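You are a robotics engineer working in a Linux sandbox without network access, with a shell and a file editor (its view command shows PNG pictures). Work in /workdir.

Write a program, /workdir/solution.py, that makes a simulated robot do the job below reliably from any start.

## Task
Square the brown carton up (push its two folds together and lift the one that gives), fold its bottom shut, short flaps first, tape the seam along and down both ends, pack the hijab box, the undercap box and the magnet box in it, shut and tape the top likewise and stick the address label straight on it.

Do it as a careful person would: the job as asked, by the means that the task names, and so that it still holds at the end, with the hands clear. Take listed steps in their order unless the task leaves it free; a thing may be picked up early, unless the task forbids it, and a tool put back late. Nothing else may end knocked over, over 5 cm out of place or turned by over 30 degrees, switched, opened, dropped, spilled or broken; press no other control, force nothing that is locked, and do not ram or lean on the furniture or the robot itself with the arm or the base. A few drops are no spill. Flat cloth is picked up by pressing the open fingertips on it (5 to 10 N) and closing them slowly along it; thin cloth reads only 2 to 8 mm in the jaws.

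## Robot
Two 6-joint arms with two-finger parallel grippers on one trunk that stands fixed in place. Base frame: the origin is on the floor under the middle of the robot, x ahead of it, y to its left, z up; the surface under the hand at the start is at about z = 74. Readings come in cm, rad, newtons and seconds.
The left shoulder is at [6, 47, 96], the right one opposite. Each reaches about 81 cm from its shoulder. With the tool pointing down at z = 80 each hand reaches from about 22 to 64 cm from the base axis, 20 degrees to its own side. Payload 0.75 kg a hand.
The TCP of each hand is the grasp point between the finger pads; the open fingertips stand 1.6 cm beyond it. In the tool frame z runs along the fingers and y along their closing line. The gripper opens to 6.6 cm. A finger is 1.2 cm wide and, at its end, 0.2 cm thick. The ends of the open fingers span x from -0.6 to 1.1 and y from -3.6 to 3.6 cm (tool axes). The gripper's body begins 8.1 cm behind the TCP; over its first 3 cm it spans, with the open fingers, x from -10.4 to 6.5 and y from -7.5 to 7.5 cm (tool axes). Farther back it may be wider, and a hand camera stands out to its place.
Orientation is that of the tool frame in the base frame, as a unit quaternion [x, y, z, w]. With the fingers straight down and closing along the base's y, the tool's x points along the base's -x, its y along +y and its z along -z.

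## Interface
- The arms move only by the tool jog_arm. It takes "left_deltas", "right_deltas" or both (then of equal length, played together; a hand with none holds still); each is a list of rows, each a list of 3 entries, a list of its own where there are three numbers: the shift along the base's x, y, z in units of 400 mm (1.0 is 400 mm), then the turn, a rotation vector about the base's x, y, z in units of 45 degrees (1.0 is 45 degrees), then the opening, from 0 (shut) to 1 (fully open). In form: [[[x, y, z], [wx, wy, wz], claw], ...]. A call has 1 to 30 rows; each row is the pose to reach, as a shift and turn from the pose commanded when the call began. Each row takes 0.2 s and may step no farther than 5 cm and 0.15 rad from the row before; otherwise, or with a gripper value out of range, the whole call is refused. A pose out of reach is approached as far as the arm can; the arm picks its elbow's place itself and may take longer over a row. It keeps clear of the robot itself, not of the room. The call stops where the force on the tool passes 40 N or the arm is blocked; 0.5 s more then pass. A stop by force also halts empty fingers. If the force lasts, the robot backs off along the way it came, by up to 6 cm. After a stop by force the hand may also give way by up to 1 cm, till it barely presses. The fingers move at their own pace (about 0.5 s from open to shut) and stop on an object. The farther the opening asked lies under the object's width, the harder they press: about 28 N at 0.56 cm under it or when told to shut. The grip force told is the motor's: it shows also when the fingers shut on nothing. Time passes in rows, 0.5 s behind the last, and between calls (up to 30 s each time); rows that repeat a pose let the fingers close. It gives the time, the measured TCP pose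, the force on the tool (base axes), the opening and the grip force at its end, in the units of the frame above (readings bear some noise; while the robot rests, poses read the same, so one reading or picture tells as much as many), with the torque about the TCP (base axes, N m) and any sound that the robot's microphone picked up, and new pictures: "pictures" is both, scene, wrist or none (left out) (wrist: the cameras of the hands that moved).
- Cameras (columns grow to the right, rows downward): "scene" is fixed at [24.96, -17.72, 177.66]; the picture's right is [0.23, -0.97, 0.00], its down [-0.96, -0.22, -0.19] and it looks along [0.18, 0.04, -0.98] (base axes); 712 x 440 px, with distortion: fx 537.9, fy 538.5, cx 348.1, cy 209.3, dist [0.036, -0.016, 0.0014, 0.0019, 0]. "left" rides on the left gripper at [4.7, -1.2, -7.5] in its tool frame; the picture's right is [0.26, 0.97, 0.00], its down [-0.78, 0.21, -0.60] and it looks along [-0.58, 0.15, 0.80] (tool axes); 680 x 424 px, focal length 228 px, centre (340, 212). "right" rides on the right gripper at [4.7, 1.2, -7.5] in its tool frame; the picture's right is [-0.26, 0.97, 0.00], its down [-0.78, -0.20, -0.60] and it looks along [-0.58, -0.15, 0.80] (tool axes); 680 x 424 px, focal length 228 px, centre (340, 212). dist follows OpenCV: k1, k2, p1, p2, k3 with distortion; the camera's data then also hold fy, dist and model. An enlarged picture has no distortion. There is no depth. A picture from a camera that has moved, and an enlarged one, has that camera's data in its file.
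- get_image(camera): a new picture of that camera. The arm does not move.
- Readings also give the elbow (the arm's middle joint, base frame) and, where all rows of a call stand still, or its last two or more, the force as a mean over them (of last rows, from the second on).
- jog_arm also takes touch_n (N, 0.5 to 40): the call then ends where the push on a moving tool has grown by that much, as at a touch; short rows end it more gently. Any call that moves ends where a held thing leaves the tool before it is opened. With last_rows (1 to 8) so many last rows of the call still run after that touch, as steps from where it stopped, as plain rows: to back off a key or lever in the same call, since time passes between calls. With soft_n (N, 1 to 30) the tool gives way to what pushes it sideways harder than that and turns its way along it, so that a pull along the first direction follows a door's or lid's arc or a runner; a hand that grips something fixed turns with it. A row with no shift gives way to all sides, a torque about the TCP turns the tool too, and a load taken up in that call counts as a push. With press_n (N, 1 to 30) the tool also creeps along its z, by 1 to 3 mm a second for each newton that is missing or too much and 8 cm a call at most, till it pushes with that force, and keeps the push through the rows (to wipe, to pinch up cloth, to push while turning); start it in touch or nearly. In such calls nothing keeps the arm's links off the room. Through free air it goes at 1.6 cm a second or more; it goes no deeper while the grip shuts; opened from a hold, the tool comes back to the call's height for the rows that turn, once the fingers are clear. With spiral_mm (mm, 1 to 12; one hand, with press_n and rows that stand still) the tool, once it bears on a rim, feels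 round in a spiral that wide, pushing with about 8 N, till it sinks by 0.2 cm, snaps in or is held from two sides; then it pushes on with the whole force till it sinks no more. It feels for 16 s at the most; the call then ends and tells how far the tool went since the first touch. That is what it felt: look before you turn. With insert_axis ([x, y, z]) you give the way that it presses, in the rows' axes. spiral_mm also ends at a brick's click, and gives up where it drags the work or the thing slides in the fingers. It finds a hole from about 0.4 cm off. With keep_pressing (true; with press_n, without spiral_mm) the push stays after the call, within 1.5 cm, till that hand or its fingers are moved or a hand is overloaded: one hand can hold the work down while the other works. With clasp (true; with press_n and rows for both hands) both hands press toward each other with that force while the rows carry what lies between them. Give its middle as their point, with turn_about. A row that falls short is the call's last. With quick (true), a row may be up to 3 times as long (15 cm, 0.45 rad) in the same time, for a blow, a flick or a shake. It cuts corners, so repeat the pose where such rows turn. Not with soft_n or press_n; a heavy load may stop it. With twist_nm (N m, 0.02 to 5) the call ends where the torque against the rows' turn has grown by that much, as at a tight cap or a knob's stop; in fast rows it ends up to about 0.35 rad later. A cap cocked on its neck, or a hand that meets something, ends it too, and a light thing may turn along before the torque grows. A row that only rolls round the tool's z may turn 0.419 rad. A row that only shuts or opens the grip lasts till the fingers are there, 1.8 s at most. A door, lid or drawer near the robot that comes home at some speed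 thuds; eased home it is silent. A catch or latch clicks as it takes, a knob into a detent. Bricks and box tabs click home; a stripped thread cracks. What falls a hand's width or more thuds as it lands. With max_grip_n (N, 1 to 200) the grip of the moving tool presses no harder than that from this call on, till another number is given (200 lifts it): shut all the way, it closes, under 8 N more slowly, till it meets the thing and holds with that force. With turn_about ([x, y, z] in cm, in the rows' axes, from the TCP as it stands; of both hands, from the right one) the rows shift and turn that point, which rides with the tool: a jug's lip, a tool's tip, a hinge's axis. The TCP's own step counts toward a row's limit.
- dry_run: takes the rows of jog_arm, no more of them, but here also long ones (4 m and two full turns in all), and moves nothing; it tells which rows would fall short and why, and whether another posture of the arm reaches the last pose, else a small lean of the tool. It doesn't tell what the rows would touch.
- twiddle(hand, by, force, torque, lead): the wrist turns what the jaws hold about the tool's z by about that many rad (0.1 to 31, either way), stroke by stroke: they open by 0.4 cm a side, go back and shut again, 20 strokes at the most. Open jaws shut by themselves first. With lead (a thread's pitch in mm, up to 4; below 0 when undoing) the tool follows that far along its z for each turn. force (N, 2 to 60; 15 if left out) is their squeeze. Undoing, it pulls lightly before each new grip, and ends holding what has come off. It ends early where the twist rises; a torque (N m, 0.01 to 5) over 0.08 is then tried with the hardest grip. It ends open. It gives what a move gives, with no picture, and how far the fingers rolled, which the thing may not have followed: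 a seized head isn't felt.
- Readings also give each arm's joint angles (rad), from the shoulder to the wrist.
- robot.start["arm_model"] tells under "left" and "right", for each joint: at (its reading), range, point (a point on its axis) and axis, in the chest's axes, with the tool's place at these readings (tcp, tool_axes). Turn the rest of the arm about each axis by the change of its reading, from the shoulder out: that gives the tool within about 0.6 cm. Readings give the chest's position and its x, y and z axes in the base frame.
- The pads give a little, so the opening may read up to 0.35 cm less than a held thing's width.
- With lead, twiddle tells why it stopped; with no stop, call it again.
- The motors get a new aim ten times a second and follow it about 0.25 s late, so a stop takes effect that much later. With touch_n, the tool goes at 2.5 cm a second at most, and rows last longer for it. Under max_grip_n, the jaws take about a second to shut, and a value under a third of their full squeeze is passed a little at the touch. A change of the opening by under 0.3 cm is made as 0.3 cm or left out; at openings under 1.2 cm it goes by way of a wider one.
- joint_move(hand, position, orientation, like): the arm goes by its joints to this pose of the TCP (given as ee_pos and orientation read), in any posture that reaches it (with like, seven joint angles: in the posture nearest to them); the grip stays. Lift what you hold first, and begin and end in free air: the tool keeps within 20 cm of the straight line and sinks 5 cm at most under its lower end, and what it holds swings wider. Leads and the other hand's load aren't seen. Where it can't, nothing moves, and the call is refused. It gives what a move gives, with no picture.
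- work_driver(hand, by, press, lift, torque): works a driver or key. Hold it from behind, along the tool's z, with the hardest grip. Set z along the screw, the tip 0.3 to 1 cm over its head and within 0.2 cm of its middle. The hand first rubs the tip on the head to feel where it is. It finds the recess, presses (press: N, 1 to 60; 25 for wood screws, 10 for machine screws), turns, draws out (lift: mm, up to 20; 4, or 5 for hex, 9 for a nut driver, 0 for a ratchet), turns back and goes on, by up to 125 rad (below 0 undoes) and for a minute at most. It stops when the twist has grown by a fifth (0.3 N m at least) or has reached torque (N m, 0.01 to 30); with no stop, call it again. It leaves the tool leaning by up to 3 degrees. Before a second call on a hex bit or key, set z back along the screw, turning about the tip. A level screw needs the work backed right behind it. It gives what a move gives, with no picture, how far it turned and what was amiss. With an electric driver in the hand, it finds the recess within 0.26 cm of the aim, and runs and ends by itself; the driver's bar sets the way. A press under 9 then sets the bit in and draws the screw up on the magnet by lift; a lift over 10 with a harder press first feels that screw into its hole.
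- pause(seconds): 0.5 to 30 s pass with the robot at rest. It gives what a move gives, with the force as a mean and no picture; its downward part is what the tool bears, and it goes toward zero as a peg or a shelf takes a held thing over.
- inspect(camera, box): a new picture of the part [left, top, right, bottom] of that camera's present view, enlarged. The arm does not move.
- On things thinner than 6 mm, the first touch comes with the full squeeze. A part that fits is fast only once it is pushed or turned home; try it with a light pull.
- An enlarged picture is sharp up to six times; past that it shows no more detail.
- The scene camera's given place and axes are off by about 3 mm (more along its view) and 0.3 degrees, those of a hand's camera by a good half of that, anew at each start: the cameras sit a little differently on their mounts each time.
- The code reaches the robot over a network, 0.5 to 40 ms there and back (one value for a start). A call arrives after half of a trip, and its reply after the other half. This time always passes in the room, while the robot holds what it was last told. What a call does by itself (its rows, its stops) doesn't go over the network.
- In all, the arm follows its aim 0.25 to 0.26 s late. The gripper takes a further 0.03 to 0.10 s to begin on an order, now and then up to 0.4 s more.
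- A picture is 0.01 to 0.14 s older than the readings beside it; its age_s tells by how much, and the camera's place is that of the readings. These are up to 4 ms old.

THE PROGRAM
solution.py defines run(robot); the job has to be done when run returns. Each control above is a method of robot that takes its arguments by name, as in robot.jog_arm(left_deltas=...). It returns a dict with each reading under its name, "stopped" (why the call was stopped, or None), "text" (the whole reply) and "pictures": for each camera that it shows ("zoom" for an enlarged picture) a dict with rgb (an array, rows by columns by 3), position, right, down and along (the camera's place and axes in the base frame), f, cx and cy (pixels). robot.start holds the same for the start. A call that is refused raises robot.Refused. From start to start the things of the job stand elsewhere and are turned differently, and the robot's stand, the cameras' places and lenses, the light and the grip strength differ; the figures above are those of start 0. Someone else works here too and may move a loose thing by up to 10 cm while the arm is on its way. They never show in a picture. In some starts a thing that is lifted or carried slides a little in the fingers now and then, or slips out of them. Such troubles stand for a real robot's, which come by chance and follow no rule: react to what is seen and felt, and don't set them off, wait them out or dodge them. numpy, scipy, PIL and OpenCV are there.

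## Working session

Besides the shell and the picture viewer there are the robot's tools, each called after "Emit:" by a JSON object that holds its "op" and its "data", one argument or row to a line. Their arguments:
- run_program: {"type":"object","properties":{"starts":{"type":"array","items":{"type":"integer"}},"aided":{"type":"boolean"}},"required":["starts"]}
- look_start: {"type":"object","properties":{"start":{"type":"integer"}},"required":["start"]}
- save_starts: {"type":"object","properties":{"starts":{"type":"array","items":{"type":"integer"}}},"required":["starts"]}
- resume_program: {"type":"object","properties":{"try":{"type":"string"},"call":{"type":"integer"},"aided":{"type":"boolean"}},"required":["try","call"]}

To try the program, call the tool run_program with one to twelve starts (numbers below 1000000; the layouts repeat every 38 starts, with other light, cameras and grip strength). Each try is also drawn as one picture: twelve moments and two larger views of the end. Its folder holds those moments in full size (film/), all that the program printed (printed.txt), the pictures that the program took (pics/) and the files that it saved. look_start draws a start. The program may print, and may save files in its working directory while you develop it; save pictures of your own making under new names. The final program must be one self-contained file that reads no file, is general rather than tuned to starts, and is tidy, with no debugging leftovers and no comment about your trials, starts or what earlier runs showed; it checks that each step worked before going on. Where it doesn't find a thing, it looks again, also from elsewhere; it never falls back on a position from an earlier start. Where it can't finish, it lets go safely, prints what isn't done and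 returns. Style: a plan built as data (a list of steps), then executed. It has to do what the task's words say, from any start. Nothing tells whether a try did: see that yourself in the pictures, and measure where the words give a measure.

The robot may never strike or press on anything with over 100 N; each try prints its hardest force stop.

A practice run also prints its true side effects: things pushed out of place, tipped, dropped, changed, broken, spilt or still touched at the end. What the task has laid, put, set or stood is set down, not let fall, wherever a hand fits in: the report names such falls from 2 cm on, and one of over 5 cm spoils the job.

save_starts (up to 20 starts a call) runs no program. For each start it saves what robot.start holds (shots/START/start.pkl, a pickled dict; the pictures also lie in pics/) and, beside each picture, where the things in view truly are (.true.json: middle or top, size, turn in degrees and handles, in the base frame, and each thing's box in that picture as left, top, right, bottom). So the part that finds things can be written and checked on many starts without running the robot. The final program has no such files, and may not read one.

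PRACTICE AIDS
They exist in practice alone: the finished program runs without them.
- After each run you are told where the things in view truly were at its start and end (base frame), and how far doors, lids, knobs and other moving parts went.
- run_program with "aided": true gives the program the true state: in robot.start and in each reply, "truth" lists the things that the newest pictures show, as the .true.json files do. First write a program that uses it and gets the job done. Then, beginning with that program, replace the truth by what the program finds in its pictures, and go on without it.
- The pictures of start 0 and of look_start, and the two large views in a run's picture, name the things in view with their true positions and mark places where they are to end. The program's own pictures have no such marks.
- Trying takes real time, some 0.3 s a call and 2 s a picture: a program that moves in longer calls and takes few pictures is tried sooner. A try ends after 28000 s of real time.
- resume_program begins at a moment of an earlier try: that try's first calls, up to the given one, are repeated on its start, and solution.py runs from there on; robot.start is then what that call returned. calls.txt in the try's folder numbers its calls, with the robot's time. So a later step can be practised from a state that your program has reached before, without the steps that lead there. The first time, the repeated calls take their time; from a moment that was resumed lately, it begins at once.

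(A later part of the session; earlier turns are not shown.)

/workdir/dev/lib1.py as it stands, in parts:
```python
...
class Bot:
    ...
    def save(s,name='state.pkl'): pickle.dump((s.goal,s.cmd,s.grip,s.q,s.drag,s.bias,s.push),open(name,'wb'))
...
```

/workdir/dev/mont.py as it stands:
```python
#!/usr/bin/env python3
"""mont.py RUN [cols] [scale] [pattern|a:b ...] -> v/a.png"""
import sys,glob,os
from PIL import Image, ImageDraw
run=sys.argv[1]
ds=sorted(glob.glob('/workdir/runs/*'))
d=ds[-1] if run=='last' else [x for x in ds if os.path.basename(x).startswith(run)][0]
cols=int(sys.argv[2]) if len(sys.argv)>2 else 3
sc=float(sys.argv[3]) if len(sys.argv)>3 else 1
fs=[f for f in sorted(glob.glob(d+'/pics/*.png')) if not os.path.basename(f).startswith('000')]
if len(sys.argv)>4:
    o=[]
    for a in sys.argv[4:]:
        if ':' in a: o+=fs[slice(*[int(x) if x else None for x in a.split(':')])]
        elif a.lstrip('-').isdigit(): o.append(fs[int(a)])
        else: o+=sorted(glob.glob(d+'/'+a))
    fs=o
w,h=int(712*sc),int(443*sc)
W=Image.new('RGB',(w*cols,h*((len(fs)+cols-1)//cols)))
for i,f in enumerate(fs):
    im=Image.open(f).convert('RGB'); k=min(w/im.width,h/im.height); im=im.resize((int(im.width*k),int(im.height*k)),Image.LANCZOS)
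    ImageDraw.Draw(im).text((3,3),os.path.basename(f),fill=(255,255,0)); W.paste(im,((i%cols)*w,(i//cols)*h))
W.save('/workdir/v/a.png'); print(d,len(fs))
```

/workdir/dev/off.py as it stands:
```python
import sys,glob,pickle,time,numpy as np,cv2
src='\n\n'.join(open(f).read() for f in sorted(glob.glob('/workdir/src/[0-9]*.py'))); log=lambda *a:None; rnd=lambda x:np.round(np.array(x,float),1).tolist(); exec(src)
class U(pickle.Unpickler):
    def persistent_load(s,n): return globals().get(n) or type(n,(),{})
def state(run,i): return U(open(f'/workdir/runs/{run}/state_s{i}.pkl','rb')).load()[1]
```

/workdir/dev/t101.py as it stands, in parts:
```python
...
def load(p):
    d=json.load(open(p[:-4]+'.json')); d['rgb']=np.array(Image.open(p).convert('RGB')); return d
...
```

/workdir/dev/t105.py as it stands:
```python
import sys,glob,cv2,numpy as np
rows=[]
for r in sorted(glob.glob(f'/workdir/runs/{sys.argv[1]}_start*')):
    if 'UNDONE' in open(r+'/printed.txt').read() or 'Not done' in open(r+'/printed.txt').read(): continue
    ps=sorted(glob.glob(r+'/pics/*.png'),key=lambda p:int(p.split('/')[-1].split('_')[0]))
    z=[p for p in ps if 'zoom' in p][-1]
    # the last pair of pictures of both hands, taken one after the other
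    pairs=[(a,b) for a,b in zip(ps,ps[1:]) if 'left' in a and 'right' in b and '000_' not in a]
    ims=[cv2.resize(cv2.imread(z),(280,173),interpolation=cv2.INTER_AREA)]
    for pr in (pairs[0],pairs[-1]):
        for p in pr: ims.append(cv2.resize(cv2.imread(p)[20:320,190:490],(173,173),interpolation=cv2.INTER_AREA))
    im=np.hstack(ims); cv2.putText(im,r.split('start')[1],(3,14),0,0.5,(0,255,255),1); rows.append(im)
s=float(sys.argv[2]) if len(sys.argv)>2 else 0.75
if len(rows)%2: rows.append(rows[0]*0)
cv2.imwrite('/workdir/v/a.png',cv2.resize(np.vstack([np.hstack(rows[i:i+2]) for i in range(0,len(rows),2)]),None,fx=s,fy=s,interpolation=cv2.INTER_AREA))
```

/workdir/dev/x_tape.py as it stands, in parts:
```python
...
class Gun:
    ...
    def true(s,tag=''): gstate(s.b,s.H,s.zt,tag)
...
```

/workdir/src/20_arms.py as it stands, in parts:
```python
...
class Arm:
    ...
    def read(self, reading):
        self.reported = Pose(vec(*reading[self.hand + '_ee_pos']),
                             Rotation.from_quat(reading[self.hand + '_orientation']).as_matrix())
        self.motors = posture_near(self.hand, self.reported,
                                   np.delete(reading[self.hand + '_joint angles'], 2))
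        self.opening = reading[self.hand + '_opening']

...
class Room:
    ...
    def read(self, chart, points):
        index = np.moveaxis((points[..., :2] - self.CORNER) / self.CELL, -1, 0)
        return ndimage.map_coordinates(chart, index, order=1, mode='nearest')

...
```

```bash
cd /workdir; cat src/40_job.py src/35_things.py
```

```text
# --------------------------------------------------------------------------------------------
# Looking around
# --------------------------------------------------------------------------------------------

WORK_AREA = grid((30, 62), (-58, 32), TABLE + 3, 4).reshape(-1, 3)


def shadow(hand, pose, eye, points):
    """The share of the points that an arm at this pose hides from the eye."""
    _, _, joints = chain(hand, postures(hand, pose)[0])
    parts = [(a + (b - a) * share, 5.5) for a, b in ((joints[1], joints[2]), (joints[2], joints[3]))
             for share in (0.25, 0.5, 0.75, 1)]
    parts += [(pose.p - back * pose.R[:, 2], radius) for back, radius in ((2, 5), (10, 10))]
    rays = (points - eye) / np.linalg.norm(points - eye, axis=1, keepdims=True)
    return np.any([np.linalg.norm(np.cross(rays, centre - eye), axis=1) < radius
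                   for centre, radius in parts], axis=0).mean()


def rest_pose(hand, eye, points):
    """A high pose near the shoulder from which the arm hides the least of the points."""
    def pose(swing, out):
        way = heading(MIRROR[hand] * swing)
        return tip_at(SHOULDER[hand] + out * way + 9 * Z, lean(way, 0))

    options = [(swing, 25) for swing in (25, 10, -10, -35, -60, -85, 55, 85)] + [(-40, 45)]
    return pose(*min(options, key=lambda option: shadow(hand, pose(*option), eye, points)
                     + abs(option[0] - 25) / 5000 + option[1] / 500))


def camera_pose(hand, eye, target, top):
    """The pose that puts a hand's camera at eye, looking at target, its fingers toward top."""
    side = MIRROR[hand]
    right, along = unit((-0.26 * side, 0.97, 0)), unit((-0.58, -0.15 * side, 0.8))
    sight = unit(target - eye)
    across = unit(np.cross(top, sight))
    R = (np.column_stack([across, np.cross(sight, across), sight])
         @ np.array([right, np.cross(along, right), along]))
    R = matrix(rotvec(R))
    return Pose(eye - R @ (4.7, 1.2 * side, -7.5), R)


def fingertip_offset(view, pose):
    """How far the tip of the shut fingers is seen from where the readings put it, or None."""
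    tip, (x, _, z) = pose.p + TIP * pose.R[:, 2], pose.R.T
    sight = unit(tip - view.eye)
    ahead = unit(z - (z @ sight) * sight)
    aside = np.cross(sight, ahead)
    patch = grid((-4.5, 3), (-3.5, 3.5), 0, 0.05)
    grey = np.maximum(view.robot(), view.likeness(GREY))
    grey = view.sample(grey, tip + patch[..., :1] * ahead + patch[..., 1:2] * aside) > 0.5
    labels, _ = ndimage.label(ndimage.binary_opening(grey, np.ones((5, 5))))
    finger = patch[np.isin(labels, labels[0][labels[0] > 0])]
    if not len(finger) or finger[:, 0].max() > 2.5:
        return None
    end = finger[:, 0].max()
    last = finger[finger[:, 0] > end - 1.0]
    if np.ptp(last[:, 1]) > 2.6:
        return None
    return (end + 0.3 - 0.6 * abs(x @ ahead)) * ahead + last[:, 1].mean() * aside


class Job:
    """The robot, and what it knows about the things on the table."""

    def __init__(self, robot):
        self.robot, self.room = robot, Room()
        self.body = Body(robot, self.room)
        self.left, self.right = self.body.arms
        self.camera_error = (ZERO, ZERO)
        self.scene = View(robot.start['pictures']['scene'])
        self.found_in = self.carton_view = None
        self.carton = self.gun = self.label = self.rim = self.flaps = None
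        self.squaring = self.standing = self.flipping = self.held = self.gun_hold = self.gun_home = None
        self.boxes = {}

    def look(self):
        self.scene = View(self.robot.get_image(camera='scene')['pictures']['scene'], *self.camera_error)
        return self.scene

    def zoom(self, point, radius):
        """An enlarged scene picture round a point."""
        size = self.scene.size
        half = np.minimum(radius * self.scene.scale(point) * size / size[1], size / 2)
        middle = np.clip(self.scene.project(point), half, size - half)
        box = np.r_[middle - half, middle + half].round().astype(int).tolist()
        picture = self.robot.inspect(camera='scene', box=box)['pictures']['zoom']
        return View(picture, *self.camera_error, self.scene.balance)

    def wrist_view(self, arm):
        picture = self.robot.get_image(camera=arm.hand)['pictures'][arm.hand]
        twist, eye = arm.pose.R @ arm.reported.R.T, vec(*picture['position'])
        return View(picture, arm.pose.p + twist @ (eye - arm.reported.p) - eye, rotvec(twist))

    def stand_clear(self, points=WORK_AREA, arms=None):
        """Takes the arms out of the scene camera's sight of the points."""
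        rests = {arm: rest_pose(arm.hand, self.scene.eye, points) for arm in arms or self.body.arms}
        rests = {arm: pose for arm, pose in rests.items() if norm(pose.p - arm.goal.p) > 0.5}
        if rests:
            self.body.travel([rests])

    def views(self, point, radius, wide=False):
        """Ever new views of a part of the table: from the scene camera, then from a hand."""
        self.stand_clear(point + grid((-radius, radius), (-radius, radius), 0, 3).reshape(-1, 3))
        if not wide:
            yield self.zoom(point, 1.2 * radius)
        yield self.look()
        arm = self.left if point[1] > -3 else self.right
        for swing in (0, 50, -50):
            way = heading(bearing(point - SHOULDER[arm.hand]) + swing)
            poses = [camera_pose(arm.hand, point - back * way + 27 * Z, point + 6 * way, Z)
                     for back in (6, 12, 18, 24)]
            poses = [pose._replace(grip=1) for pose in poses
                     if best_posture(arm.hand, [pose])[1] > 0
                     and self.room.clearance(outer_points(pose._replace(grip=1))) > 3]
            if poses and not len(arm.extent):
                self.body.reach(arm, poses[0])
                self.body.go(arm, Pose())
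                yield self.wrist_view(arm)

    def find(self, name, finder, point, radius, wide=False):
        for view in self.views(point, radius, wide):
            found = finder(view)
            if found:
                self.found_in = view
                return found
        raise Trouble(f'the {name} is not to be seen')


class Calibration:
    """A Kalman filter for the offsets of the arms' joints and the error of the scene camera."""

    JOINTS = {'left': slice(0, 6), 'right': slice(6, 12)}
    SHIFT, TWIST = slice(12, 15), slice(15, 18)

    def __init__(self):
        self.state = np.zeros(18)
        joints = np.radians([2, 1.5, 2, 4.5, 3, 2])
        self.spread = np.diag(np.r_[joints, joints, [0.35] * 3, [0.005] * 3] ** 2)
        # With the fingers straight down, the readings place the tool well.
        for hand, out in itertools.product(self.JOINTS, (25, 50)):
            q = postures(hand, Pose(SHOULDER[hand] + vec(out, 0, -18), lean(X, 0)))[0]
            rows = np.zeros((3, 18))
            rows[:, self.JOINTS[hand]] = jacobian(hand, q)[:3]
            self.update(rows / 0.35, np.zeros(3))

    def rows(self, hand, q, eye):
        """How the fingertip's place in the picture depends on the state, in units of its noise."""
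        pose = chain(hand, q)[0]
        sight = pose.p + TIP * pose.R[:, 2] - eye
        rows = np.zeros((3, 18))
        rows[:, self.JOINTS[hand]] = jacobian(hand, q, TIP * Z)[:3]
        rows[:, self.SHIFT], rows[:, self.TWIST] = -np.eye(3), np.cross(sight, np.eye(3)).T
        return (np.eye(3) - np.outer(unit(sight), unit(sight))) @ rows / 0.15

    def surprise(self, rows):
        return rows @ self.spread @ rows.T + np.eye(len(rows))

    def update(self, rows, error):
        """Takes in a measurement, unless it is too far from what was expected."""
        weight = np.linalg.inv(self.surprise(rows))
        if error @ weight @ error > 25:
            return False
        gain = self.spread @ rows.T @ weight
        self.state, self.spread = self.state + gain @ error, self.spread - gain @ rows @ self.spread
        return True

    def hand_to(self, job):
        for arm in job.body.arms:
            arm.offsets = self.state[self.JOINTS[arm.hand]]
        job.camera_error = self.state[self.SHIFT], self.state[self.TWIST]


def showing_poses(job, arm):
    """Poses that show the shut fingers to the scene camera against something that is not grey."""
    scene, options = job.scene, []
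    grey = np.maximum(scene.robot(), scene.likeness(GREY))
    around = grid((-2.8, 2.8), (-2.8, 2.8), 0, 0.4).reshape(-1, 3) @ scene.axes
    tips = [vec(x, y, TABLE + up) for x in (34, 41, 48) for y in range(-35, 26, 6) for up in (11, 16, 25)]
    tips = [tip for tip in tips if scene.sample(grey, tip + around, outside=1.0).mean() < 0.02]
    for tip, swing, tilt in itertools.product(tips, (-55, -25, 0, 25, 55), (45, 68)):
        pose = tip_at(tip, lean(heading(bearing(tip - SHOULDER[arm.hand]) + swing), tilt), 0)
        q, points = postures(arm.hand, pose)[0], outer_points(pose)
        if (slack(arm.hand, pose) > 5 and abs(unit(tip - scene.eye) @ pose.R[:, 2]) < 0.5
                and q[WRIST_BEND] > 0.3 and best_posture(arm.hand, [pose])[1] > 0.1
                and points[:, 0].max() < 56 and points[:, 2].min() > TABLE + 10.5):
            options.append((pose, q))
    return options


def calibrate(job):
    """Shows the fingertips to the scene camera to learn how far the readings are off."""
    calibration = Calibration()
    calibration.hand_to(job)
    for arm in job.body.arms:
        job.stand_clear()
        options, sightings = showing_poses(job, arm), 0
        for _ in range(min(9, len(options))):
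            gains = [np.linalg.det(calibration.surprise(calibration.rows(arm.hand, q, job.scene.eye)))
                     for _, q in options]
            pose, _ = options.pop(int(np.argmax(gains)))
            job.body.reach(arm, pose)
            job.body.go(arm, Pose())
            view = job.zoom(pose.p, 8)
            offset = fingertip_offset(view, arm.pose)
            if offset is not None:
                sightings += calibration.update(calibration.rows(arm.hand, arm.joints, view.eye),
                                                offset / 0.15)
            calibration.hand_to(job)
            if sightings == 5:
                break
        if sightings < 2:
            raise Trouble(f'the scene camera does not show the {arm.hand} fingertips')


def find_flat_carton(job):
    guess = job.carton or Place(43, -16, -100)
    job.carton = job.find('flat carton', lambda view: fit_flat_carton(view, guess, 18, 50),
                          vec(43, -20, TABLE), 22, wide=True)
    job.room.blocks['carton'] = Block(job.carton.shifted(WIDTH / 2), LENGTH + WIDTH, 2 * TUBE, 1.3)


def note_box(job, box, place):
    job.boxes[box] = place
    job.room.blocks[box.name] = Block(place, *box.size)


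def find_box(job, box):
    if box in job.boxes:
        point, radius = job.boxes[box].at(), 16
    else:
        point, radius = vec(45, 15, TABLE), 22
    place = job.find(box.name, lambda view: spot_box(view, box), point, radius, wide=True)
    closer = fit_box(job.zoom(place.at(up=2), 9), box, place, 2, 90)
    note_box(job, box, closer[0] if closer else place)


def find_boxes(job):
    for box in job.boxes:
        find_box(job, box)


def find_gun(job):
    guess = job.gun or Place(50, -50, 5)
    job.gun = job.find('tape gun', lambda view: fit_gun(view, guess, 16, 32) or spot_gun(view),
                       guess.at(), 18, wide=True)
    note_gun(job)


def note_gun(job):
    job.room.blocks['gun'] = Block(job.gun.shifted(6.5, -0.5), 19, 12.5, 5.8)
    job.room.blocks['gun handle'] = Block(job.gun.shifted(-8.8, -1.8), 13.5, 3.2, 4.2)


def find_label(job):
    point = job.label.at() if job.label else vec(60, 18, TABLE)
    job.label = job.find('address label', spot_label, point + FEEDER_HEIGHT * Z, 16, wide=True)
    job.room.blocks['feeder'] = Block(job.label.shifted(2.6), 12, 12, FEEDER_HEIGHT)
    job.room.blocks['label'] = Block(job.label, *LABEL_SIZE, FEEDER_HEIGHT)


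def chart_table(job):
    """Finds the table's near edge, and what else stands on it."""
    job.stand_clear()
    view, room = job.look(), job.room
    room.blocks = {name: block for name, block in room.blocks.items() if name not in Room.UNSEEN}
    cells = room.cells()
    wood = view.sample(view.likeness(WOOD), cells) > 0.5
    lanes = wood[:, (cells[0, :, 1] > -50) & (cells[0, :, 1] < 25)]
    step = ndimage.correlate1d(lanes.mean(axis=1), [-1, -1, -1, 1, 1, 1])[:50]
    room.edge = float(cells[np.argmax(step), 0, 0])
    known = np.any([hidden(block.place.local(cells), block.place.local(view.eye),
                           cuboid((block.length + 1.2, block.width + 1.2, block.height + 0.2)))
                    for block in room.blocks.values()], axis=0)
    seen = (view.sample(view.robot(), cells, outside=1.0) < 0.3) & (cells[..., 0] > room.edge + 1)
    bare, depth = view.sample(view.likeness(BARE_TABLE), cells) > 0.5, view.sample(view.depth, cells)
    bare &= depth < 1.42 * np.median(depth[bare & seen & ~known])
    clutter = ndimage.binary_closing(~bare & seen & ~known, iterations=4) & ~known
    clutter = ndimage.binary_opening(ndimage.binary_fill_holes(clutter), np.ones((3, 3)))
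    clutter &= (cells[..., 1] > job.gun.y - 4) | (cells[..., 0] > job.gun.x + 20)
    # The foot of a shiny thing mirrors the table, so only its upper part shows.
    behind = cells + (cells - view.eye) * 2 / (view.eye[2] - TABLE)
    clutter |= room.read(clutter.astype(float), behind) > 0.4
    free = ndimage.binary_closing(bare | known, iterations=1) & (cells[..., 0] > room.edge) & ~clutter
    sheets = ndimage.binary_closing(view.sample(view.likeness(WHITE), cells) > 0.5, iterations=3)
    room.chart(clutter, ndimage.binary_opening(sheets & clutter, iterations=6), free)


def survey(job):
    job.stand_clear()
    job.look()
    calibrate(job)
    find_flat_carton(job)
    find_gun(job)
    find_label(job)
    for box in BOXES:
        find_box(job, box)
    chart_table(job)
    job.squaring = squaring_place(job)
# --------------------------------------------------------------------------------------------
# The things of the job
# --------------------------------------------------------------------------------------------

Box = namedtuple('Box', 'name size colour')
HIJAB = Box('hijab box', (13.5, 5.5, 3.8), PINK)
UNDERCAP = Box('undercap box', (10.0, 5.0, 3.4), GREEN)
MAGNET = Box('magnet box', (6.5, 4.5, 2.6), BLUE)
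BOXES = (HIJAB, UNDERCAP, MAGNET)

LABEL_SIZE = (11.4, 7.6)
FEEDER_HEIGHT = 7.5

# The carton's place is the middle of the wall that it lies on, or else of its footprint.
LENGTH, WIDTH, HEIGHT, FLAP = 22.0, 15.0, 10.1, 7.6
END, SIDE = 11.3, 7.7
TUBE = HEIGHT / 2 + FLAP
BANDS = ((-TUBE, -HEIGHT / 2), (-HEIGHT / 2, HEIGHT / 2), (HEIGHT / 2, TUBE))

# The height of the long flaps' hinges as the carton stands on its open top flaps or on its bottom.
BOTTOM_UP, UPRIGHT = 17.65, 10.45

# How far each upper flap is folded in from upright, and how far the walls are out of square.
Flaps = namedtuple('Flaps', 'near right far left shear', defaults=(0,))
OPEN, AJAR, SHUT = Flaps(0, 0, 0, 0), Flaps(50, 85, 50, 85), Flaps(90, 90, 90, 90)

# The tape gun lies on its side, its length along u.
GUN_MIDDLE = 2.9
GUN_ROLL = vec(3.9, 0.7, 0)
GUN_ROLLER = vec(14.2, -5.0, GUN_MIDDLE)


def flat_carton():
    folds = (-LENGTH / 2, WIDTH - LENGTH / 2, LENGTH / 2 + WIDTH)
    return [slab(along, across, 0.9 + 0.2 * (along[0] > 0))
            for along in zip(folds, folds[1:]) for across in BANDS]


def lying_carton(angle):
    """The carton on a long wall, with its short walls raised by that angle."""
    sin, cos = sin_cos(angle)
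    side = (WIDTH + 0.2) * vec(cos, 0, sin)
    left, right = vec(0.1 - END, 0, 0.2), vec(END - 0.1, 0, 0.2)
    folds = (left, right, right + side, left + side, left)
    return [plate(a + low * Y, b + low * Y, (high - low) * Y)
            for a, b in zip(folds, folds[1:]) for low, high in BANDS]


def standing_carton(rim, flaps):
    sin, cos = sin_cos(flaps.shear)
    hinges = slab((-END, END), (-SIDE, SIDE), rim) @ np.array([X, vec(sin, cos, 0), Z])
    faces = sides(hinges, HEIGHT)
    if rim == BOTTOM_UP:
        faces += sides(hinges - HEIGHT * Z, FLAP)
    if flaps == SHUT:
        return faces + [hinges]
    for a, b, angle, drop in zip(hinges, np.roll(hinges, -1, axis=0), flaps, (0, 0.35, 0, 0.35)):
        (sin, cos), slot = sin_cos(angle), 0.5 * unit(b - a)
        if not drop or min(flaps.near, flaps.far) < 80:
            reach = FLAP * (sin * np.cross(Z, unit(b - a)) + cos * Z)
            faces.append(plate(a + slot - drop * Z, b - slot - drop * Z, reach))
    return faces


def lying_gun():
    """The outline of the gun's red parts, the handle and the hub."""
    handle = slab((-15.3, -2.3), (-2.9, -0.7), GUN_MIDDLE + 0.9)
    return [handle, ring(GUN_ROLL + (GUN_MIDDLE + 2.6) * Z, 3.6)]


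def label_face(up):
    length, width = LABEL_SIZE
    return [slab((-length / 2, length / 2), (-width / 2, width / 2), up)]


def blobs(view, colour, up, area, region=((20, 78), (-72, 55))):
    """The places of the largest patches of a colour at a height, of about that area or less."""
    points = grid(*region, TABLE + up)
    mask = ndimage.binary_closing(view.sample(view.likeness(colour), points) > 0.5, iterations=2)
    labels, count = ndimage.label(ndimage.binary_opening(mask, iterations=2))
    patches = [points[labels == index + 1][:, :2] for index in range(count)]
    patches = [p for p in patches if 0.25 * area < len(p) / 4 < 3.2 * area]
    return [Place(*p.mean(axis=0), bearing(np.linalg.eigh(np.cov(p.T))[1][:, 1]))
            for p in sorted(patches, key=len, reverse=True)[:4]]


def box_top(box, foot=0.0):
    length, width, height = box.size
    return grid((0.4 - length / 2, length / 2 - 0.4), (0.4 - width / 2, width / 2 - 0.4),
                foot + height, 0.3)


def fit_box(view, box, guess, reach, swing, foot=0.0):
    """The place of a box near a guess and how sure that is, or None if it is not there."""
    place, score = Edges(view, box.colour).fit(cuboid(box.size, foot), guess, reach, swing)
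    like, seen = view.share(box.colour, place.world(box_top(box, foot)))
    return (place, score * like) if like > 0.7 and seen > 0.25 and score > 0.25 else None


def spot_box(view, box):
    length, width, height = box.size
    fits = [fit_box(view, box, guess, 3, 90)
            for guess in blobs(view, box.colour, height, length * width, ((22, 70), (-45, 48)))]
    fits = [fit for fit in fits if fit]
    return max(fits, key=lambda fit: fit[1])[0] if fits else None


def fit_flat_carton(view, guess, reach, swing):
    place, score = Edges(view).fit(flat_carton(), guess, reach, swing)
    return place if score > 0.38 else None


def fit_lying_carton(view, guess, reach, angles):
    """The place of the lying carton and the angle of its short walls, or None."""
    edges, angle, place = Edges(view), angles[len(angles) // 2], guess
    for _ in range(3):
        place, _ = edges.fit(lying_carton(angle), place, reach, 3 * reach)
        options = [(place.shifted(share * WIDTH * (sin_cos(angle)[1] - sin_cos(other)[1])), other)
                   for other in angles for share in (0, 0.5, 1)]
        place, angle = max(options, key=lambda option: edges.evidence(lying_carton(option[1]), option[0]))
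        reach = 1
    return (place, angle) if edges.evidence(lying_carton(angle), place) > 18 else None


def fit_standing_carton(view, rim, guess, expected, reach):
    """The place of the standing carton and the angles of its flaps, or None."""
    edges = Edges(view)

    def merit(flaps, place):
        surprise = sum(min(abs(a - b) / 10, 4) for a, b in zip(flaps[:4], expected))
        return edges.evidence(standing_carton(rim, flaps), place) - surprise

    def fit(flaps, place, reach):
        place, _ = edges.fit(standing_carton(rim, flaps), place, reach, 2.5 * reach)
        return merit(flaps, place), place, flaps

    loose = rim == BOTTOM_UP and expected.left < 45
    _, place, flaps = max(fit(expected._replace(shear=shear), guess, reach)
                          for shear in ((-24, -16, -8, 0, 8, 16, 24) if loose else (0,)))
    for name in () if expected == SHUT else ('near', 'far', 'right', 'left'):
        options = [flaps] + [flaps._replace(**{name: angle}) for angle in range(-90, 91, 6)]
        flaps = max(options, key=lambda option: merit(option, place))
    evidence, place, flaps = fit(flaps, place, 1)
    return (place, flaps) if evidence > 26 else None


def fit_gun(view, guess, reach, swing):
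    place, score = Edges(view, RED).fit(lying_gun(), guess, reach, swing)
    return place if score > 0.38 else None


def spot_gun(view):
    """The gun wherever it lies on the robot's right, and whichever way it is turned."""
    edges = Edges(view, RED)
    fits = [edges.fit(lying_gun(), patch, 11, 180)
            for patch in blobs(view, RED, 2 * GUN_MIDDLE, 40, ((22, 72), (-78, 5)))]
    place, score = max(fits, key=lambda fit: fit[1], default=(None, 0))
    return place._replace(yaw=wrap(place.yaw)) if score > 0.5 else None


def spot_label(view):
    """The label on its dark feeder. u points from the label's free end into the feeder."""
    fits = []
    for guess in blobs(view, WHITE, FEEDER_HEIGHT, np.prod(LABEL_SIZE), ((42, 80), (-5, 45))):
        place, score = Edges(view, WHITE).fit(label_face(FEEDER_HEIGHT), guess, 3, 90)
        for end in place.both_ways():
            rim = np.vstack([grid((-2, 8), across, FEEDER_HEIGHT).reshape(-1, 3)
                             for across in ((-5.6, -4.6), (4.6, 5.6))])
            dark = (view.sample(view.likeness(GREY), end.world(rim)) > 0.5).mean()
            if score > 0.5 and dark > 0.6 and abs(end.yaw) < 90:
                fits.append((score * dark, end))
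    return max(fits)[1] if fits else None
```

```bash
cd /workdir; python dev/t105.py 190 0.8; ./lg 190_start76 200 | tail -30
```

```text
   go 706 [-12.5 0 -2.5] 56 3.8 at [-12.3 0.2 -2.9] lead [0 -0.5 -1.2] pt [0.4 1.6 -0.5] F [-6 -0.4 3.2] pry -3  heard: rip
   go 707 [-12.5 0 -4] 55 3.4 at [-12.3 0.2 -4] lead [0 -0.6 -1] pt [0.2 2.1 -0.6] F [-5.9 -0.3 3.2] pry -5  
   go 708 [-12.5 0 -5.2] 53 3.4 at [-12.2 0.1 -4.8] lead [0 -0.7 -1] pt [0.1 2.2 -0.7] F [-6.2 -0.5 3.6] pry -5  heard: rip
   !! call 709  heard: snap rip
   go 709 [-12.5 0 -5.7] 46 3.4 at [-12.5 -0.1 -5.9] lead [0 -0.7 -1.2] pt [-0.1 2.3 -0.9] F [-6.9 -0.5 4.3] pry -5  heard: snap rip
   go 710 [-15 -0.1 -5.9] 46 0 at [-13.8 -0.3 -6.2] lead [0 -0.7 -1] pt [-0.2 2.7 -1] F [-0.4 0.9 1.9] pry -6  
   !! call 711  heard: snap
   gun hold True [-0 0 -0.3] -0 2.19
   gun_sits_well True TRUE droop 0 centre [0.7 -0.2 2.8] handle [-8.7 -1.6 2.8]
   grip 10 2.21
   grip 0.1 5.89
   stand ([36.9 -15.9 -47.1] (90 90 90 90 0)) TRUE [37 -15.3 -47] {btf: 90 rtf: 94 bw: 92 rw: 88} (79.2 90)
   tape ####################.################### ........................................
   tape end ##################.# ..................## ############
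   tape end #################### .................... ############
>> 17 see that the tape gun is back call 730 t=1450
>> 18 stick the label on call 732 t=1454
   stand ([36.9 -15.9 -47.1] (90 90 90 90 0)) TRUE [37 -15.3 -47] {btf: 90 rtf: 94 bw: 92 rw: 88 ftf: 90} (79.2 90)
   !! call 746 stopped in row 6 (left hand): the held thing left the tool 
XX call 746 Trouble(the arm stopped (stopped in row 6 (left hand): the held thing left the tool)) move:436 < go:441 < take_label:2825 < label_carton:2897
   stand ([36.9 -15.9 -47.1] (90 90 90 90 0)) TRUE [37 -15.3 -47] {btf: 90 rtf: 94 bw: 92 rw: 88 ftf: 90 ltf: 94} (79.2 90)
   confirm [-0.3 -0.1 0] 0 0.5 0.51
XX call 762 Trouble(the label does not hang from the fingers) stick_label:2870 < label_carton:2898
   stand ([36.9 -15.9 -46.8] (90 90 90 90 0)) TRUE [37 -15.3 -47] {btf: 90 rtf: 94 bw: 92 rw: 88 ftf: 90 ltf: 94} (79.2 90)
   confirm [-0.2 0 0] 0 0.5 0.5
XX call 776 Trouble(the label does not hang from the fingers) stick_label:2870 < label_carton:2898
   stand ([36.9 -15.9 -46.9] (90 90 90 90 0)) TRUE [37 -15.3 -47] {btf: 90 rtf: 94 bw: 92 rw: 88 ftf: 90 ltf: 94} (79.2 90)
   confirm [-0.2 0.1 0] 0 0.5 0.5
XX call 790 Trouble(the label does not hang from the fingers) stick_label:2870 < label_carton:2898
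END [stick the label on] 1576.8
```

View /workdir/v/a.png

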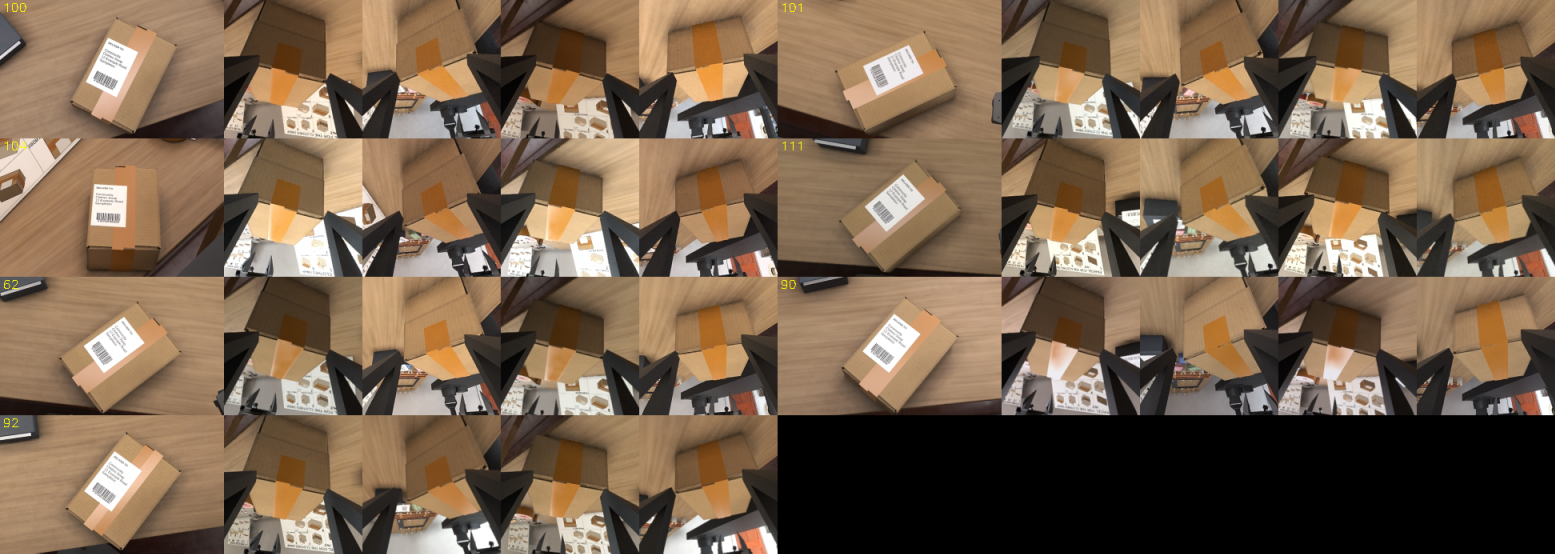

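```bash
cd /workdir; ls runs/190_start76 runs/190_start76/pics | tail -40; sed -n 733,750p runs/190_start76/calls.txt | cut -c1-260
```

```text
713_right.json
713_right.png
715_zoom.json
715_zoom.png
751_right.json
751_right.png
761_zoom.json
761_zoom.png
762_zoom.json
762_zoom.png
765_left.json
765_left.png
766_right.json
766_right.png
768_scene.json
768_scene.png
770_zoom.json
770_zoom.png
772_scene.json
772_scene.png
778_scene.json
778_scene.png
790_zoom.json
790_zoom.png
795_scene.json
795_scene.png
798_zoom.json
798_zoom.png
804_zoom.json
804_zoom.png
809_scene.json
809_scene.png
812_zoom.json
812_zoom.png
818_zoom.json
818_zoom.png
823_scene.json
823_scene.png
826_zoom.json
826_zoom.png
733 1457.6 s jog_arm
734 1457.7 s inspect
735 1460.6 s jog_arm
736 1460.6 s get_image
737 1466.4 s jog_arm
738 1467.8 s joint_move
739 1470.7 s jog_arm
740 1471.7 s jog_arm
741 1472.4 s jog_arm
742 1472.4 s get_image
743 1474.0 s jog_arm
744 1474.8 s jog_arm
745 1476.5 s jog_arm
746 1478.6 s jog_arm
747 1479.7 s jog_arm
748 1481.2 s jog_arm
749 1484.1 s jog_arm
750 1485.6 s joint_move
```

```bash
cd /workdir; python dev/mont.py 190_start76 3 0.75 pics/772_scene.png pics/778_scene.png pics/795_scene.png pics/770_zoom.png pics/790_zoom.png pics/826_zoom.png; python - <<E
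exec(open('/workdir/dev/off.py').read())
job=state('190_start76',18)
print(job.label, job.carton)
E
python - <<E
import json,glob
for s in (0,37):
    for f in glob.glob(f'/workdir/shots/{s}/**/*scene*.true.json',recursive=True):
        d=json.load(open(f))
        for t in (d if isinstance(d,list) else d.get('things',d)):
            if 'label' in str(t.get('name','')): print(s,t)
E
```

```text
/workdir/runs/190_start76 6
Place(x=np.float64(56.37064788732394), y=np.float64(13.021915492957746), yaw=np.float64(-35.409271278932465)) Place(x=np.float64(36.888000000000005), y=np.float64(-15.899999999999999), yaw=np.float64(-47.06704170293653))
0 {'name': 'address label', 'centre': [56.4, 12.7, 81.5], 'size': [7.6, 11.4, 0.0], 'yaw': -126.0, 'tilt': 0, 'foot_top_z': [81.4, 81.6], 'box': [211, 72, 266, 138]}
37 {'name': 'address label', 'centre': [54.3, 2.0, 81.5], 'size': [7.6, 11.4, 0.0], 'yaw': -71.0, 'tilt': 0, 'foot_top_z': [81.4, 81.6], 'box': [208, 234, 273, 283]}
37 {'name': 'label feeder', 'centre': [56.8, 2.8, 77.7], 'size': [12.0, 11.8, 7.5], 'yaw': -71.0, 'tilt': 0, 'foot_top_z': [74.0, 81.5], 'box': [193, 221, 266, 286]}
```

View /workdir/v/a.png

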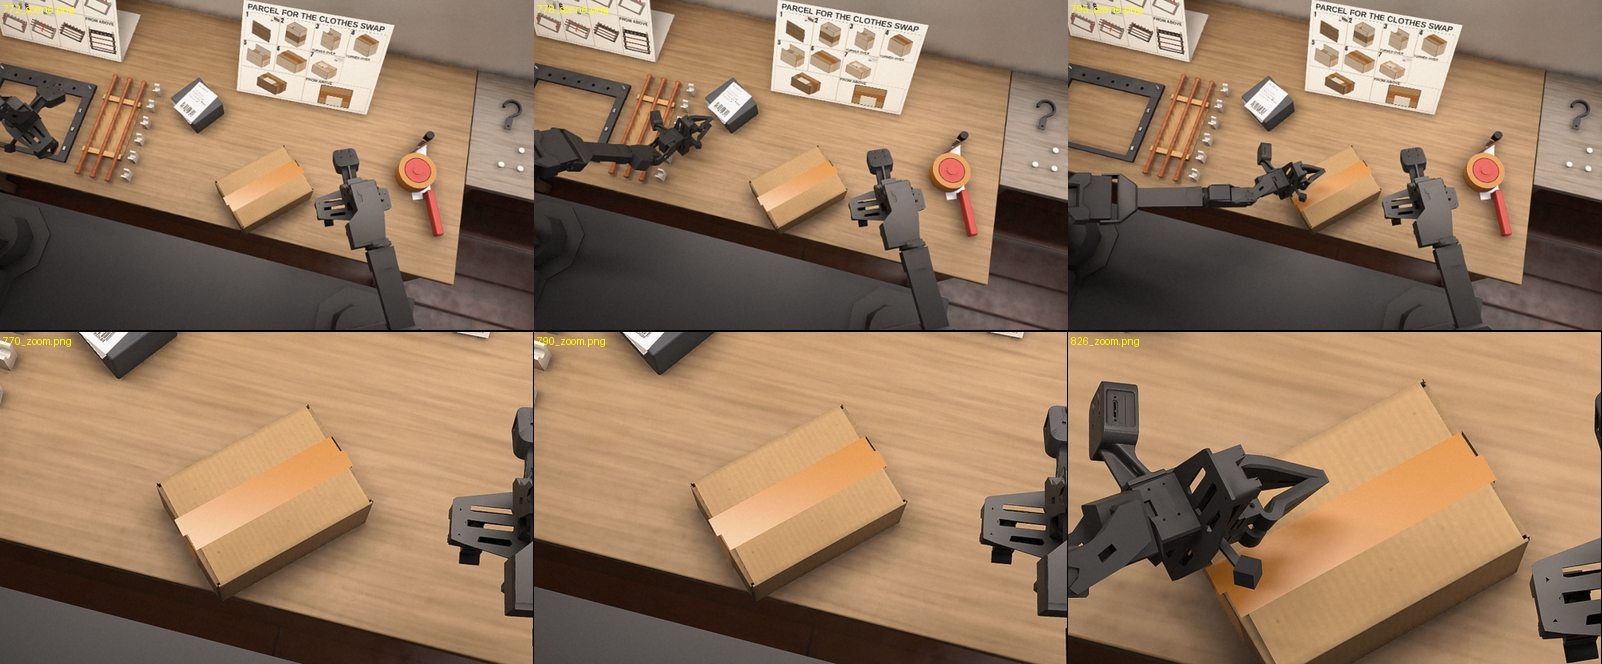

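```bash
cd /workdir; grep -n -A25 ">> 18" runs/190_start76/printed.txt | cut -c1-250; python - <<E
from PIL import Image
a=Image.open('/workdir/runs/190_start76/pics/778_scene.png').crop((170,70,330,210)).resize((640,560),Image.LANCZOS)
b=Image.open('/workdir/runs/190_start76/pics/795_scene.png').crop((190,70,350,210)).resize((640,560),Image.LANCZOS)
m=Image.new('RGB',(1280,560)); m.paste(a,(0,0)); m.paste(b,(640,0)); m.save('/workdir/v/a.png')
E
cat dev/full.py | head -80
```

```text
def run(robot):
    job=Job(Proxy(robot)); trace_roller(job,False); go_on(job)
```

View /workdir/v/a.png

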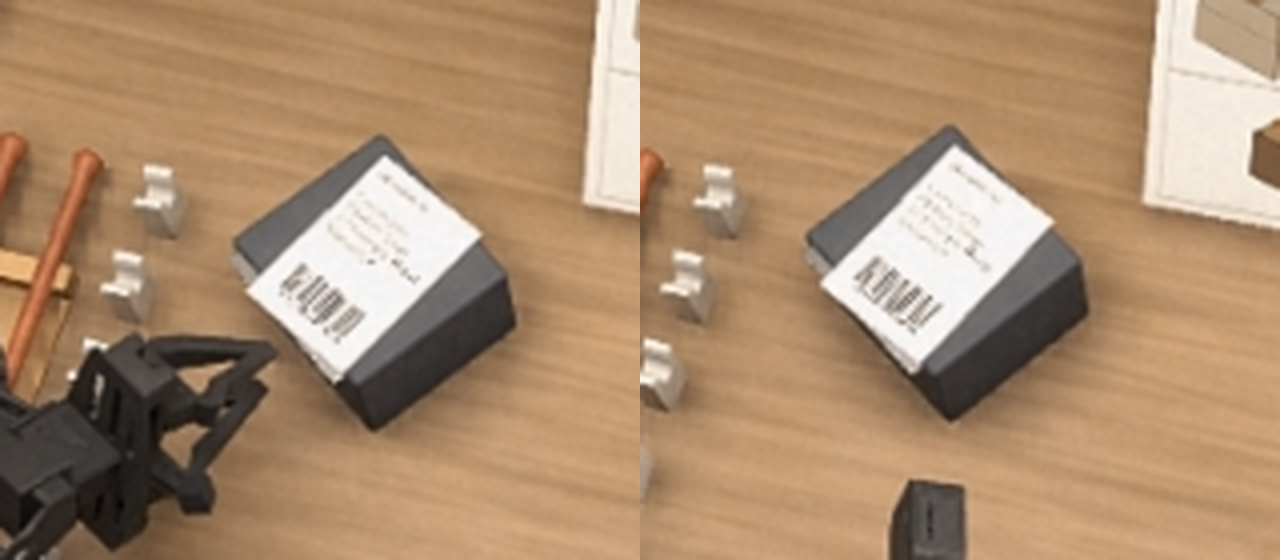

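```bash
cd /workdir; ls runs/190_start76/pics/*scene.png | tr '\n' ' ' | sed 's/runs.190_start76.pics.//g'; python - <<E
from PIL import Image, ImageDraw
import glob
fs=sorted(glob.glob('/workdir/runs/190_start76/pics/*scene.png'))
fs=[fs[i] for i in (0,len(fs)//4,len(fs)//2,3*len(fs)//4,-5,-3)]
m=Image.new('RGB',(1440,840))
for i,f in enumerate(fs):
    a=Image.open(f).crop((180,70,340,210)).resize((480,420),Image.LANCZOS); ImageDraw.Draw(a).text((3,3),f[-14:],fill='yellow'); m.paste(a,(480*(i%3),420*(i//3)))
m.save('/workdir/v/a.png')
E
grep -n "18 stick" -A12 runs/190_start76/*.txt | cut -c1-220 | head -30; ls runs/190_start76; ls dev/*.py | head -100 | tr '\n' ' '
```

```text
000_scene.png 007_scene.png 069_scene.png 072_scene.png 074_scene.png 075_scene.png 077_scene.png 079_scene.png 082_scene.png 084_scene.png 086_scene.png 088_scene.png 152_scene.png 154_scene.png 156_scene.png 159_scene.png 162_scene.png 167_scene.png 170_scene.png 175_scene.png 179_scene.png 214_scene.png 232_scene.png 250_scene.png 270_scene.png 294_scene.png 308_scene.png 329_scene.png 345_scene.png 413_scene.png 415_scene.png 417_scene.png 419_scene.png 424_scene.png 435_scene.png 452_scene.png 465_scene.png 484_scene.png 496_scene.png 510_scene.png 526_scene.png 538_scene.png 552_scene.png 563_scene.png 577_scene.png 588_scene.png 601_scene.png 613_scene.png 630_scene.png 654_scene.png 670_scene.png 690_scene.png 706_scene.png 768_scene.png 772_scene.png 778_scene.png 795_scene.png 809_scene.png 823_scene.png runs/190_start76/log.txt:261:>> 18 stick the label on call 732 t=1454 17:26:35
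runs/190_start76/log.txt-262-   fit_standing_carton ([36.9, -15.9, -47.1], (90, 90, 90, 90, 0)) TRUE [37.0, -15.3, -47.0] {'btf': 90, 'rtf': 94, 'bw': 92, 'rw': 88, 'ftf': 90} (79.2, 90) 1.9s
runs/190_start76/log.txt-263-   !! call 746 stopped in row 6 (left hand): the held thing left the tool; the commanded pose is now the measured one 
runs/190_start76/log.txt-264-XX call 746 Trouble('the arm stopped (stopped in row 6 (left hand): the held thing left the tool; the commanded pose is now the measured one)') move:436 < go:441 < take_label:2825 < label_car
runs/190_start76/log.txt-265-   fit_standing_carton ([36.9, -15.9, -47.1], (90, 90, 90, 90, 0)) TRUE [37.0, -15.3, -47.0] {'btf': 90, 'rtf': 94, 'bw': 92, 'rw': 88, 'ftf': 90, 'ltf': 94} (79.2, 90) 1.8s
runs/190_start76/log.txt-266-   confirm [-0.3, -0.1, 0.0] 0 0.5 0.51
runs/190_start76/log.txt-267-XX call 762 Trouble('the label does not hang from the fingers') stick_label:2870 < label_carton:2898
runs/190_start76/log.txt-268-   fit_standing_carton ([36.9, -15.9, -46.8], (90, 90, 90, 90, 0)) TRUE [37.0, -15.3, -47.0] {'btf': 90, 'rtf': 94, 'bw': 92, 'rw': 88, 'ftf': 90, 'ltf': 94} (79.2, 90) 1.9s
runs/190_start76/log.txt-269-   confirm [-0.2, 0.0, 0.0] 0 0.5 0.5
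runs/190_start76/log.txt-270-XX call 776 Trouble('the label does not hang from the fingers') stick_label:2870 < label_carton:2898
runs/190_start76/log.txt-271-   fit_standing_carton ([36.9, -15.9, -46.9], (90, 90, 90, 90, 0)) TRUE [37.0, -15.3, -47.0] {'btf': 90, 'rtf': 94, 'bw': 92, 'rw': 88, 'ftf': 90, 'ltf': 94} (79.2, 90) 1.9s
runs/190_start76/log.txt-272-   confirm [-0.2, 0.1, 0.0] 0 0.5 0.5
runs/190_start76/log.txt-273-XX call 790 Trouble('the label does not hang from the fingers') stick_label:2870 < label_carton:2898
calls.txt
film
film.png
log.txt
pics
printed.txt
solution.py
state_s0.pkl
state_s1.pkl
state_s10.pkl
state_s11.pkl
state_s12.pkl
state_s13.pkl
state_s14.pkl
state_s15.pkl
state_s16.pkl
state_s17.pkl
state_s18.pkl
state_s2.pkl
state_s3.pkl
state_s4.pkl
state_s5.pkl
state_s6.pkl
state_s7.pkl
state_s8.pkl
state_s9.pkl
views
dev/crop.py dev/ed.py dev/exp.py dev/fr.py dev/fr2.py dev/full.py dev/harness.py dev/kin.py dev/layouts.py dev/lib0.py dev/lib1.py dev/load.py dev/mont.py dev/off.py dev/r1.py dev/r10.py dev/r11.py dev/r12.py dev/r13.py dev/r14.py dev/r2.py dev/r20.py dev/r3.py dev/r4.py dev/r5.py dev/r6.py dev/r7.py dev/r8.py dev/r9.py dev/st.py dev/st2.py dev/t1.py dev/t10.py dev/t100.py dev/t101.py dev/t102.py dev/t103.py dev/t104.py dev/t105.py dev/t106.py dev/t11.py dev/t12.py dev/t13.py dev/t14.py dev/t15.py dev/t16.py dev/t17.py dev/t18.py dev/t19.py dev/t2.py dev/t20.py dev/t21.py dev/t22.py dev/t23.py dev/t24.py dev/t25.py dev/t26.py dev/t27.py dev/t28.py dev/t29.py dev/t3.py dev/t30.py dev/t31.py dev/t32.py dev/t4.py dev/t40.py dev/t41.py dev/t42.py dev/t43.py dev/t44.py dev/t45.py dev/t46.py dev/t47.py dev/t48.py dev/t49.py dev/t5.py dev/t50.py dev/t51.py dev/t52.py dev/t53.py dev/t54.py dev/t55.py dev/t56.py dev/t57.py dev/t58.py dev/t6.py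 dev/t60.py dev/t61.py dev/t62.py dev/t63.py dev/t64.py dev/t65.py dev/t66.py dev/t67.py dev/t68.py dev/t69.py dev/t7.py dev/t70.py dev/t71.py dev/t72.py 
```

View /workdir/v/a.png

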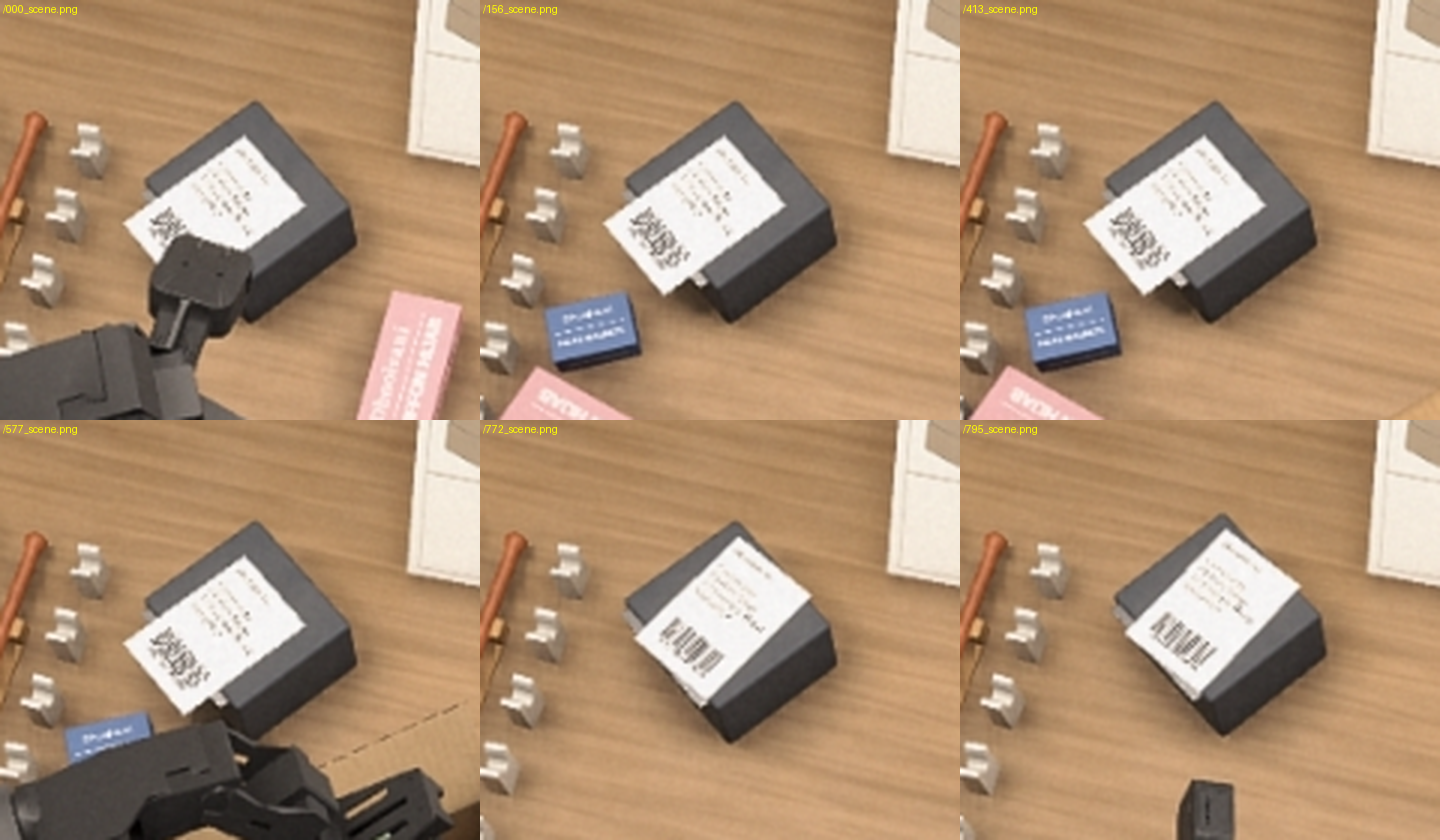

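```bash
cd /workdir; python - <<E
from PIL import Image, ImageDraw
import glob
fs=sorted(glob.glob('/workdir/runs/190_start76/pics/*scene.png'))
fs=[f for f in fs if 577<=int(f[-13:-10])<=772]
m=Image.new('RGB',(4*390,3*300))
for i,f in enumerate(fs):
    a=Image.open(f).crop((160,70,420,270)).resize((390,300),Image.LANCZOS); ImageDraw.Draw(a).text((3,3),f[-14:],fill='yellow'); m.paste(a,(390*(i%4),300*(i//4)))
m.save('/workdir/v/a.png')
E
grep -n ">> \|!!\|XX" runs/190_start76/log.txt | cut -c1-170 | sed -n 12,50p
```

```text
74:   !! call 326  heard: rip
79:   !! call 330  heard: rip
85:   !! call 335  heard: rip
87:   !! call 336  heard: rip
89:   !! call 341  heard: rip
91:   !! call 342  heard: rip
94:   !! call 344  heard: rip
97:   !! call 346  heard: rip
104:   !! call 352  heard: rip
106:   !! call 353  heard: rip
110:   !! call 356  heard: snap
122:>> 7 see that the tape gun is back call 377 t=767 17:12:11
124:>> 8 see that the boxes are out of the way call 379 t=770 17:12:24
127:>> 9 turn the carton over call 386 t=775 17:12:49
137:>> 10 spread the long top flaps call 412 t=833 17:14:08
145:>> 11 pack the hijab box call 443 t=906 17:16:07
152:XX call 475 Trouble('the carton is no longer where it was') confirm_carton:1424 < pack:2765
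163:>> 12 pack the undercap box call 526 t=1081 17:20:01
170:>> 13 pack the magnet box call 551 t=1131 17:21:05
177:>> 14 fold the short top flaps call 575 t=1172 17:21:49
180:   !! call 582 stopped in row 4 (left hand): the held thing left the tool; the commanded pose is now the measured one 
183:>> 15 fold the long top flaps call 592 t=1209 17:22:32
188:>> 16 tape the top call 616 t=1254 17:23:28
192:   !! call 625 stopped in row 6 (right hand): the held thing left the tool; the commanded pose is now the measured one 
195:   !! call 644 stopped in row 4 (right hand): the held thing left the tool; the commanded pose is now the measured one 
212:   !! call 682  heard: rip
214:   !! call 683  heard: rip
217:   !! call 685  heard: rip
221:   !! call 688  heard: rip
224:   !! call 690  heard: rip
227:   !! call 696  heard: rip
229:   !! call 697  heard: rip
231:   !! call 698  heard: rip
233:   !! call 699  heard: rip
241:   !! call 706  heard: rip
244:   !! call 708  heard: rip
246:   !! call 709  heard: snap, rip
249:   !! call 711  heard: snap
259:>> 17 see that the tape gun is back call 730 t=1450 17:26:31
```

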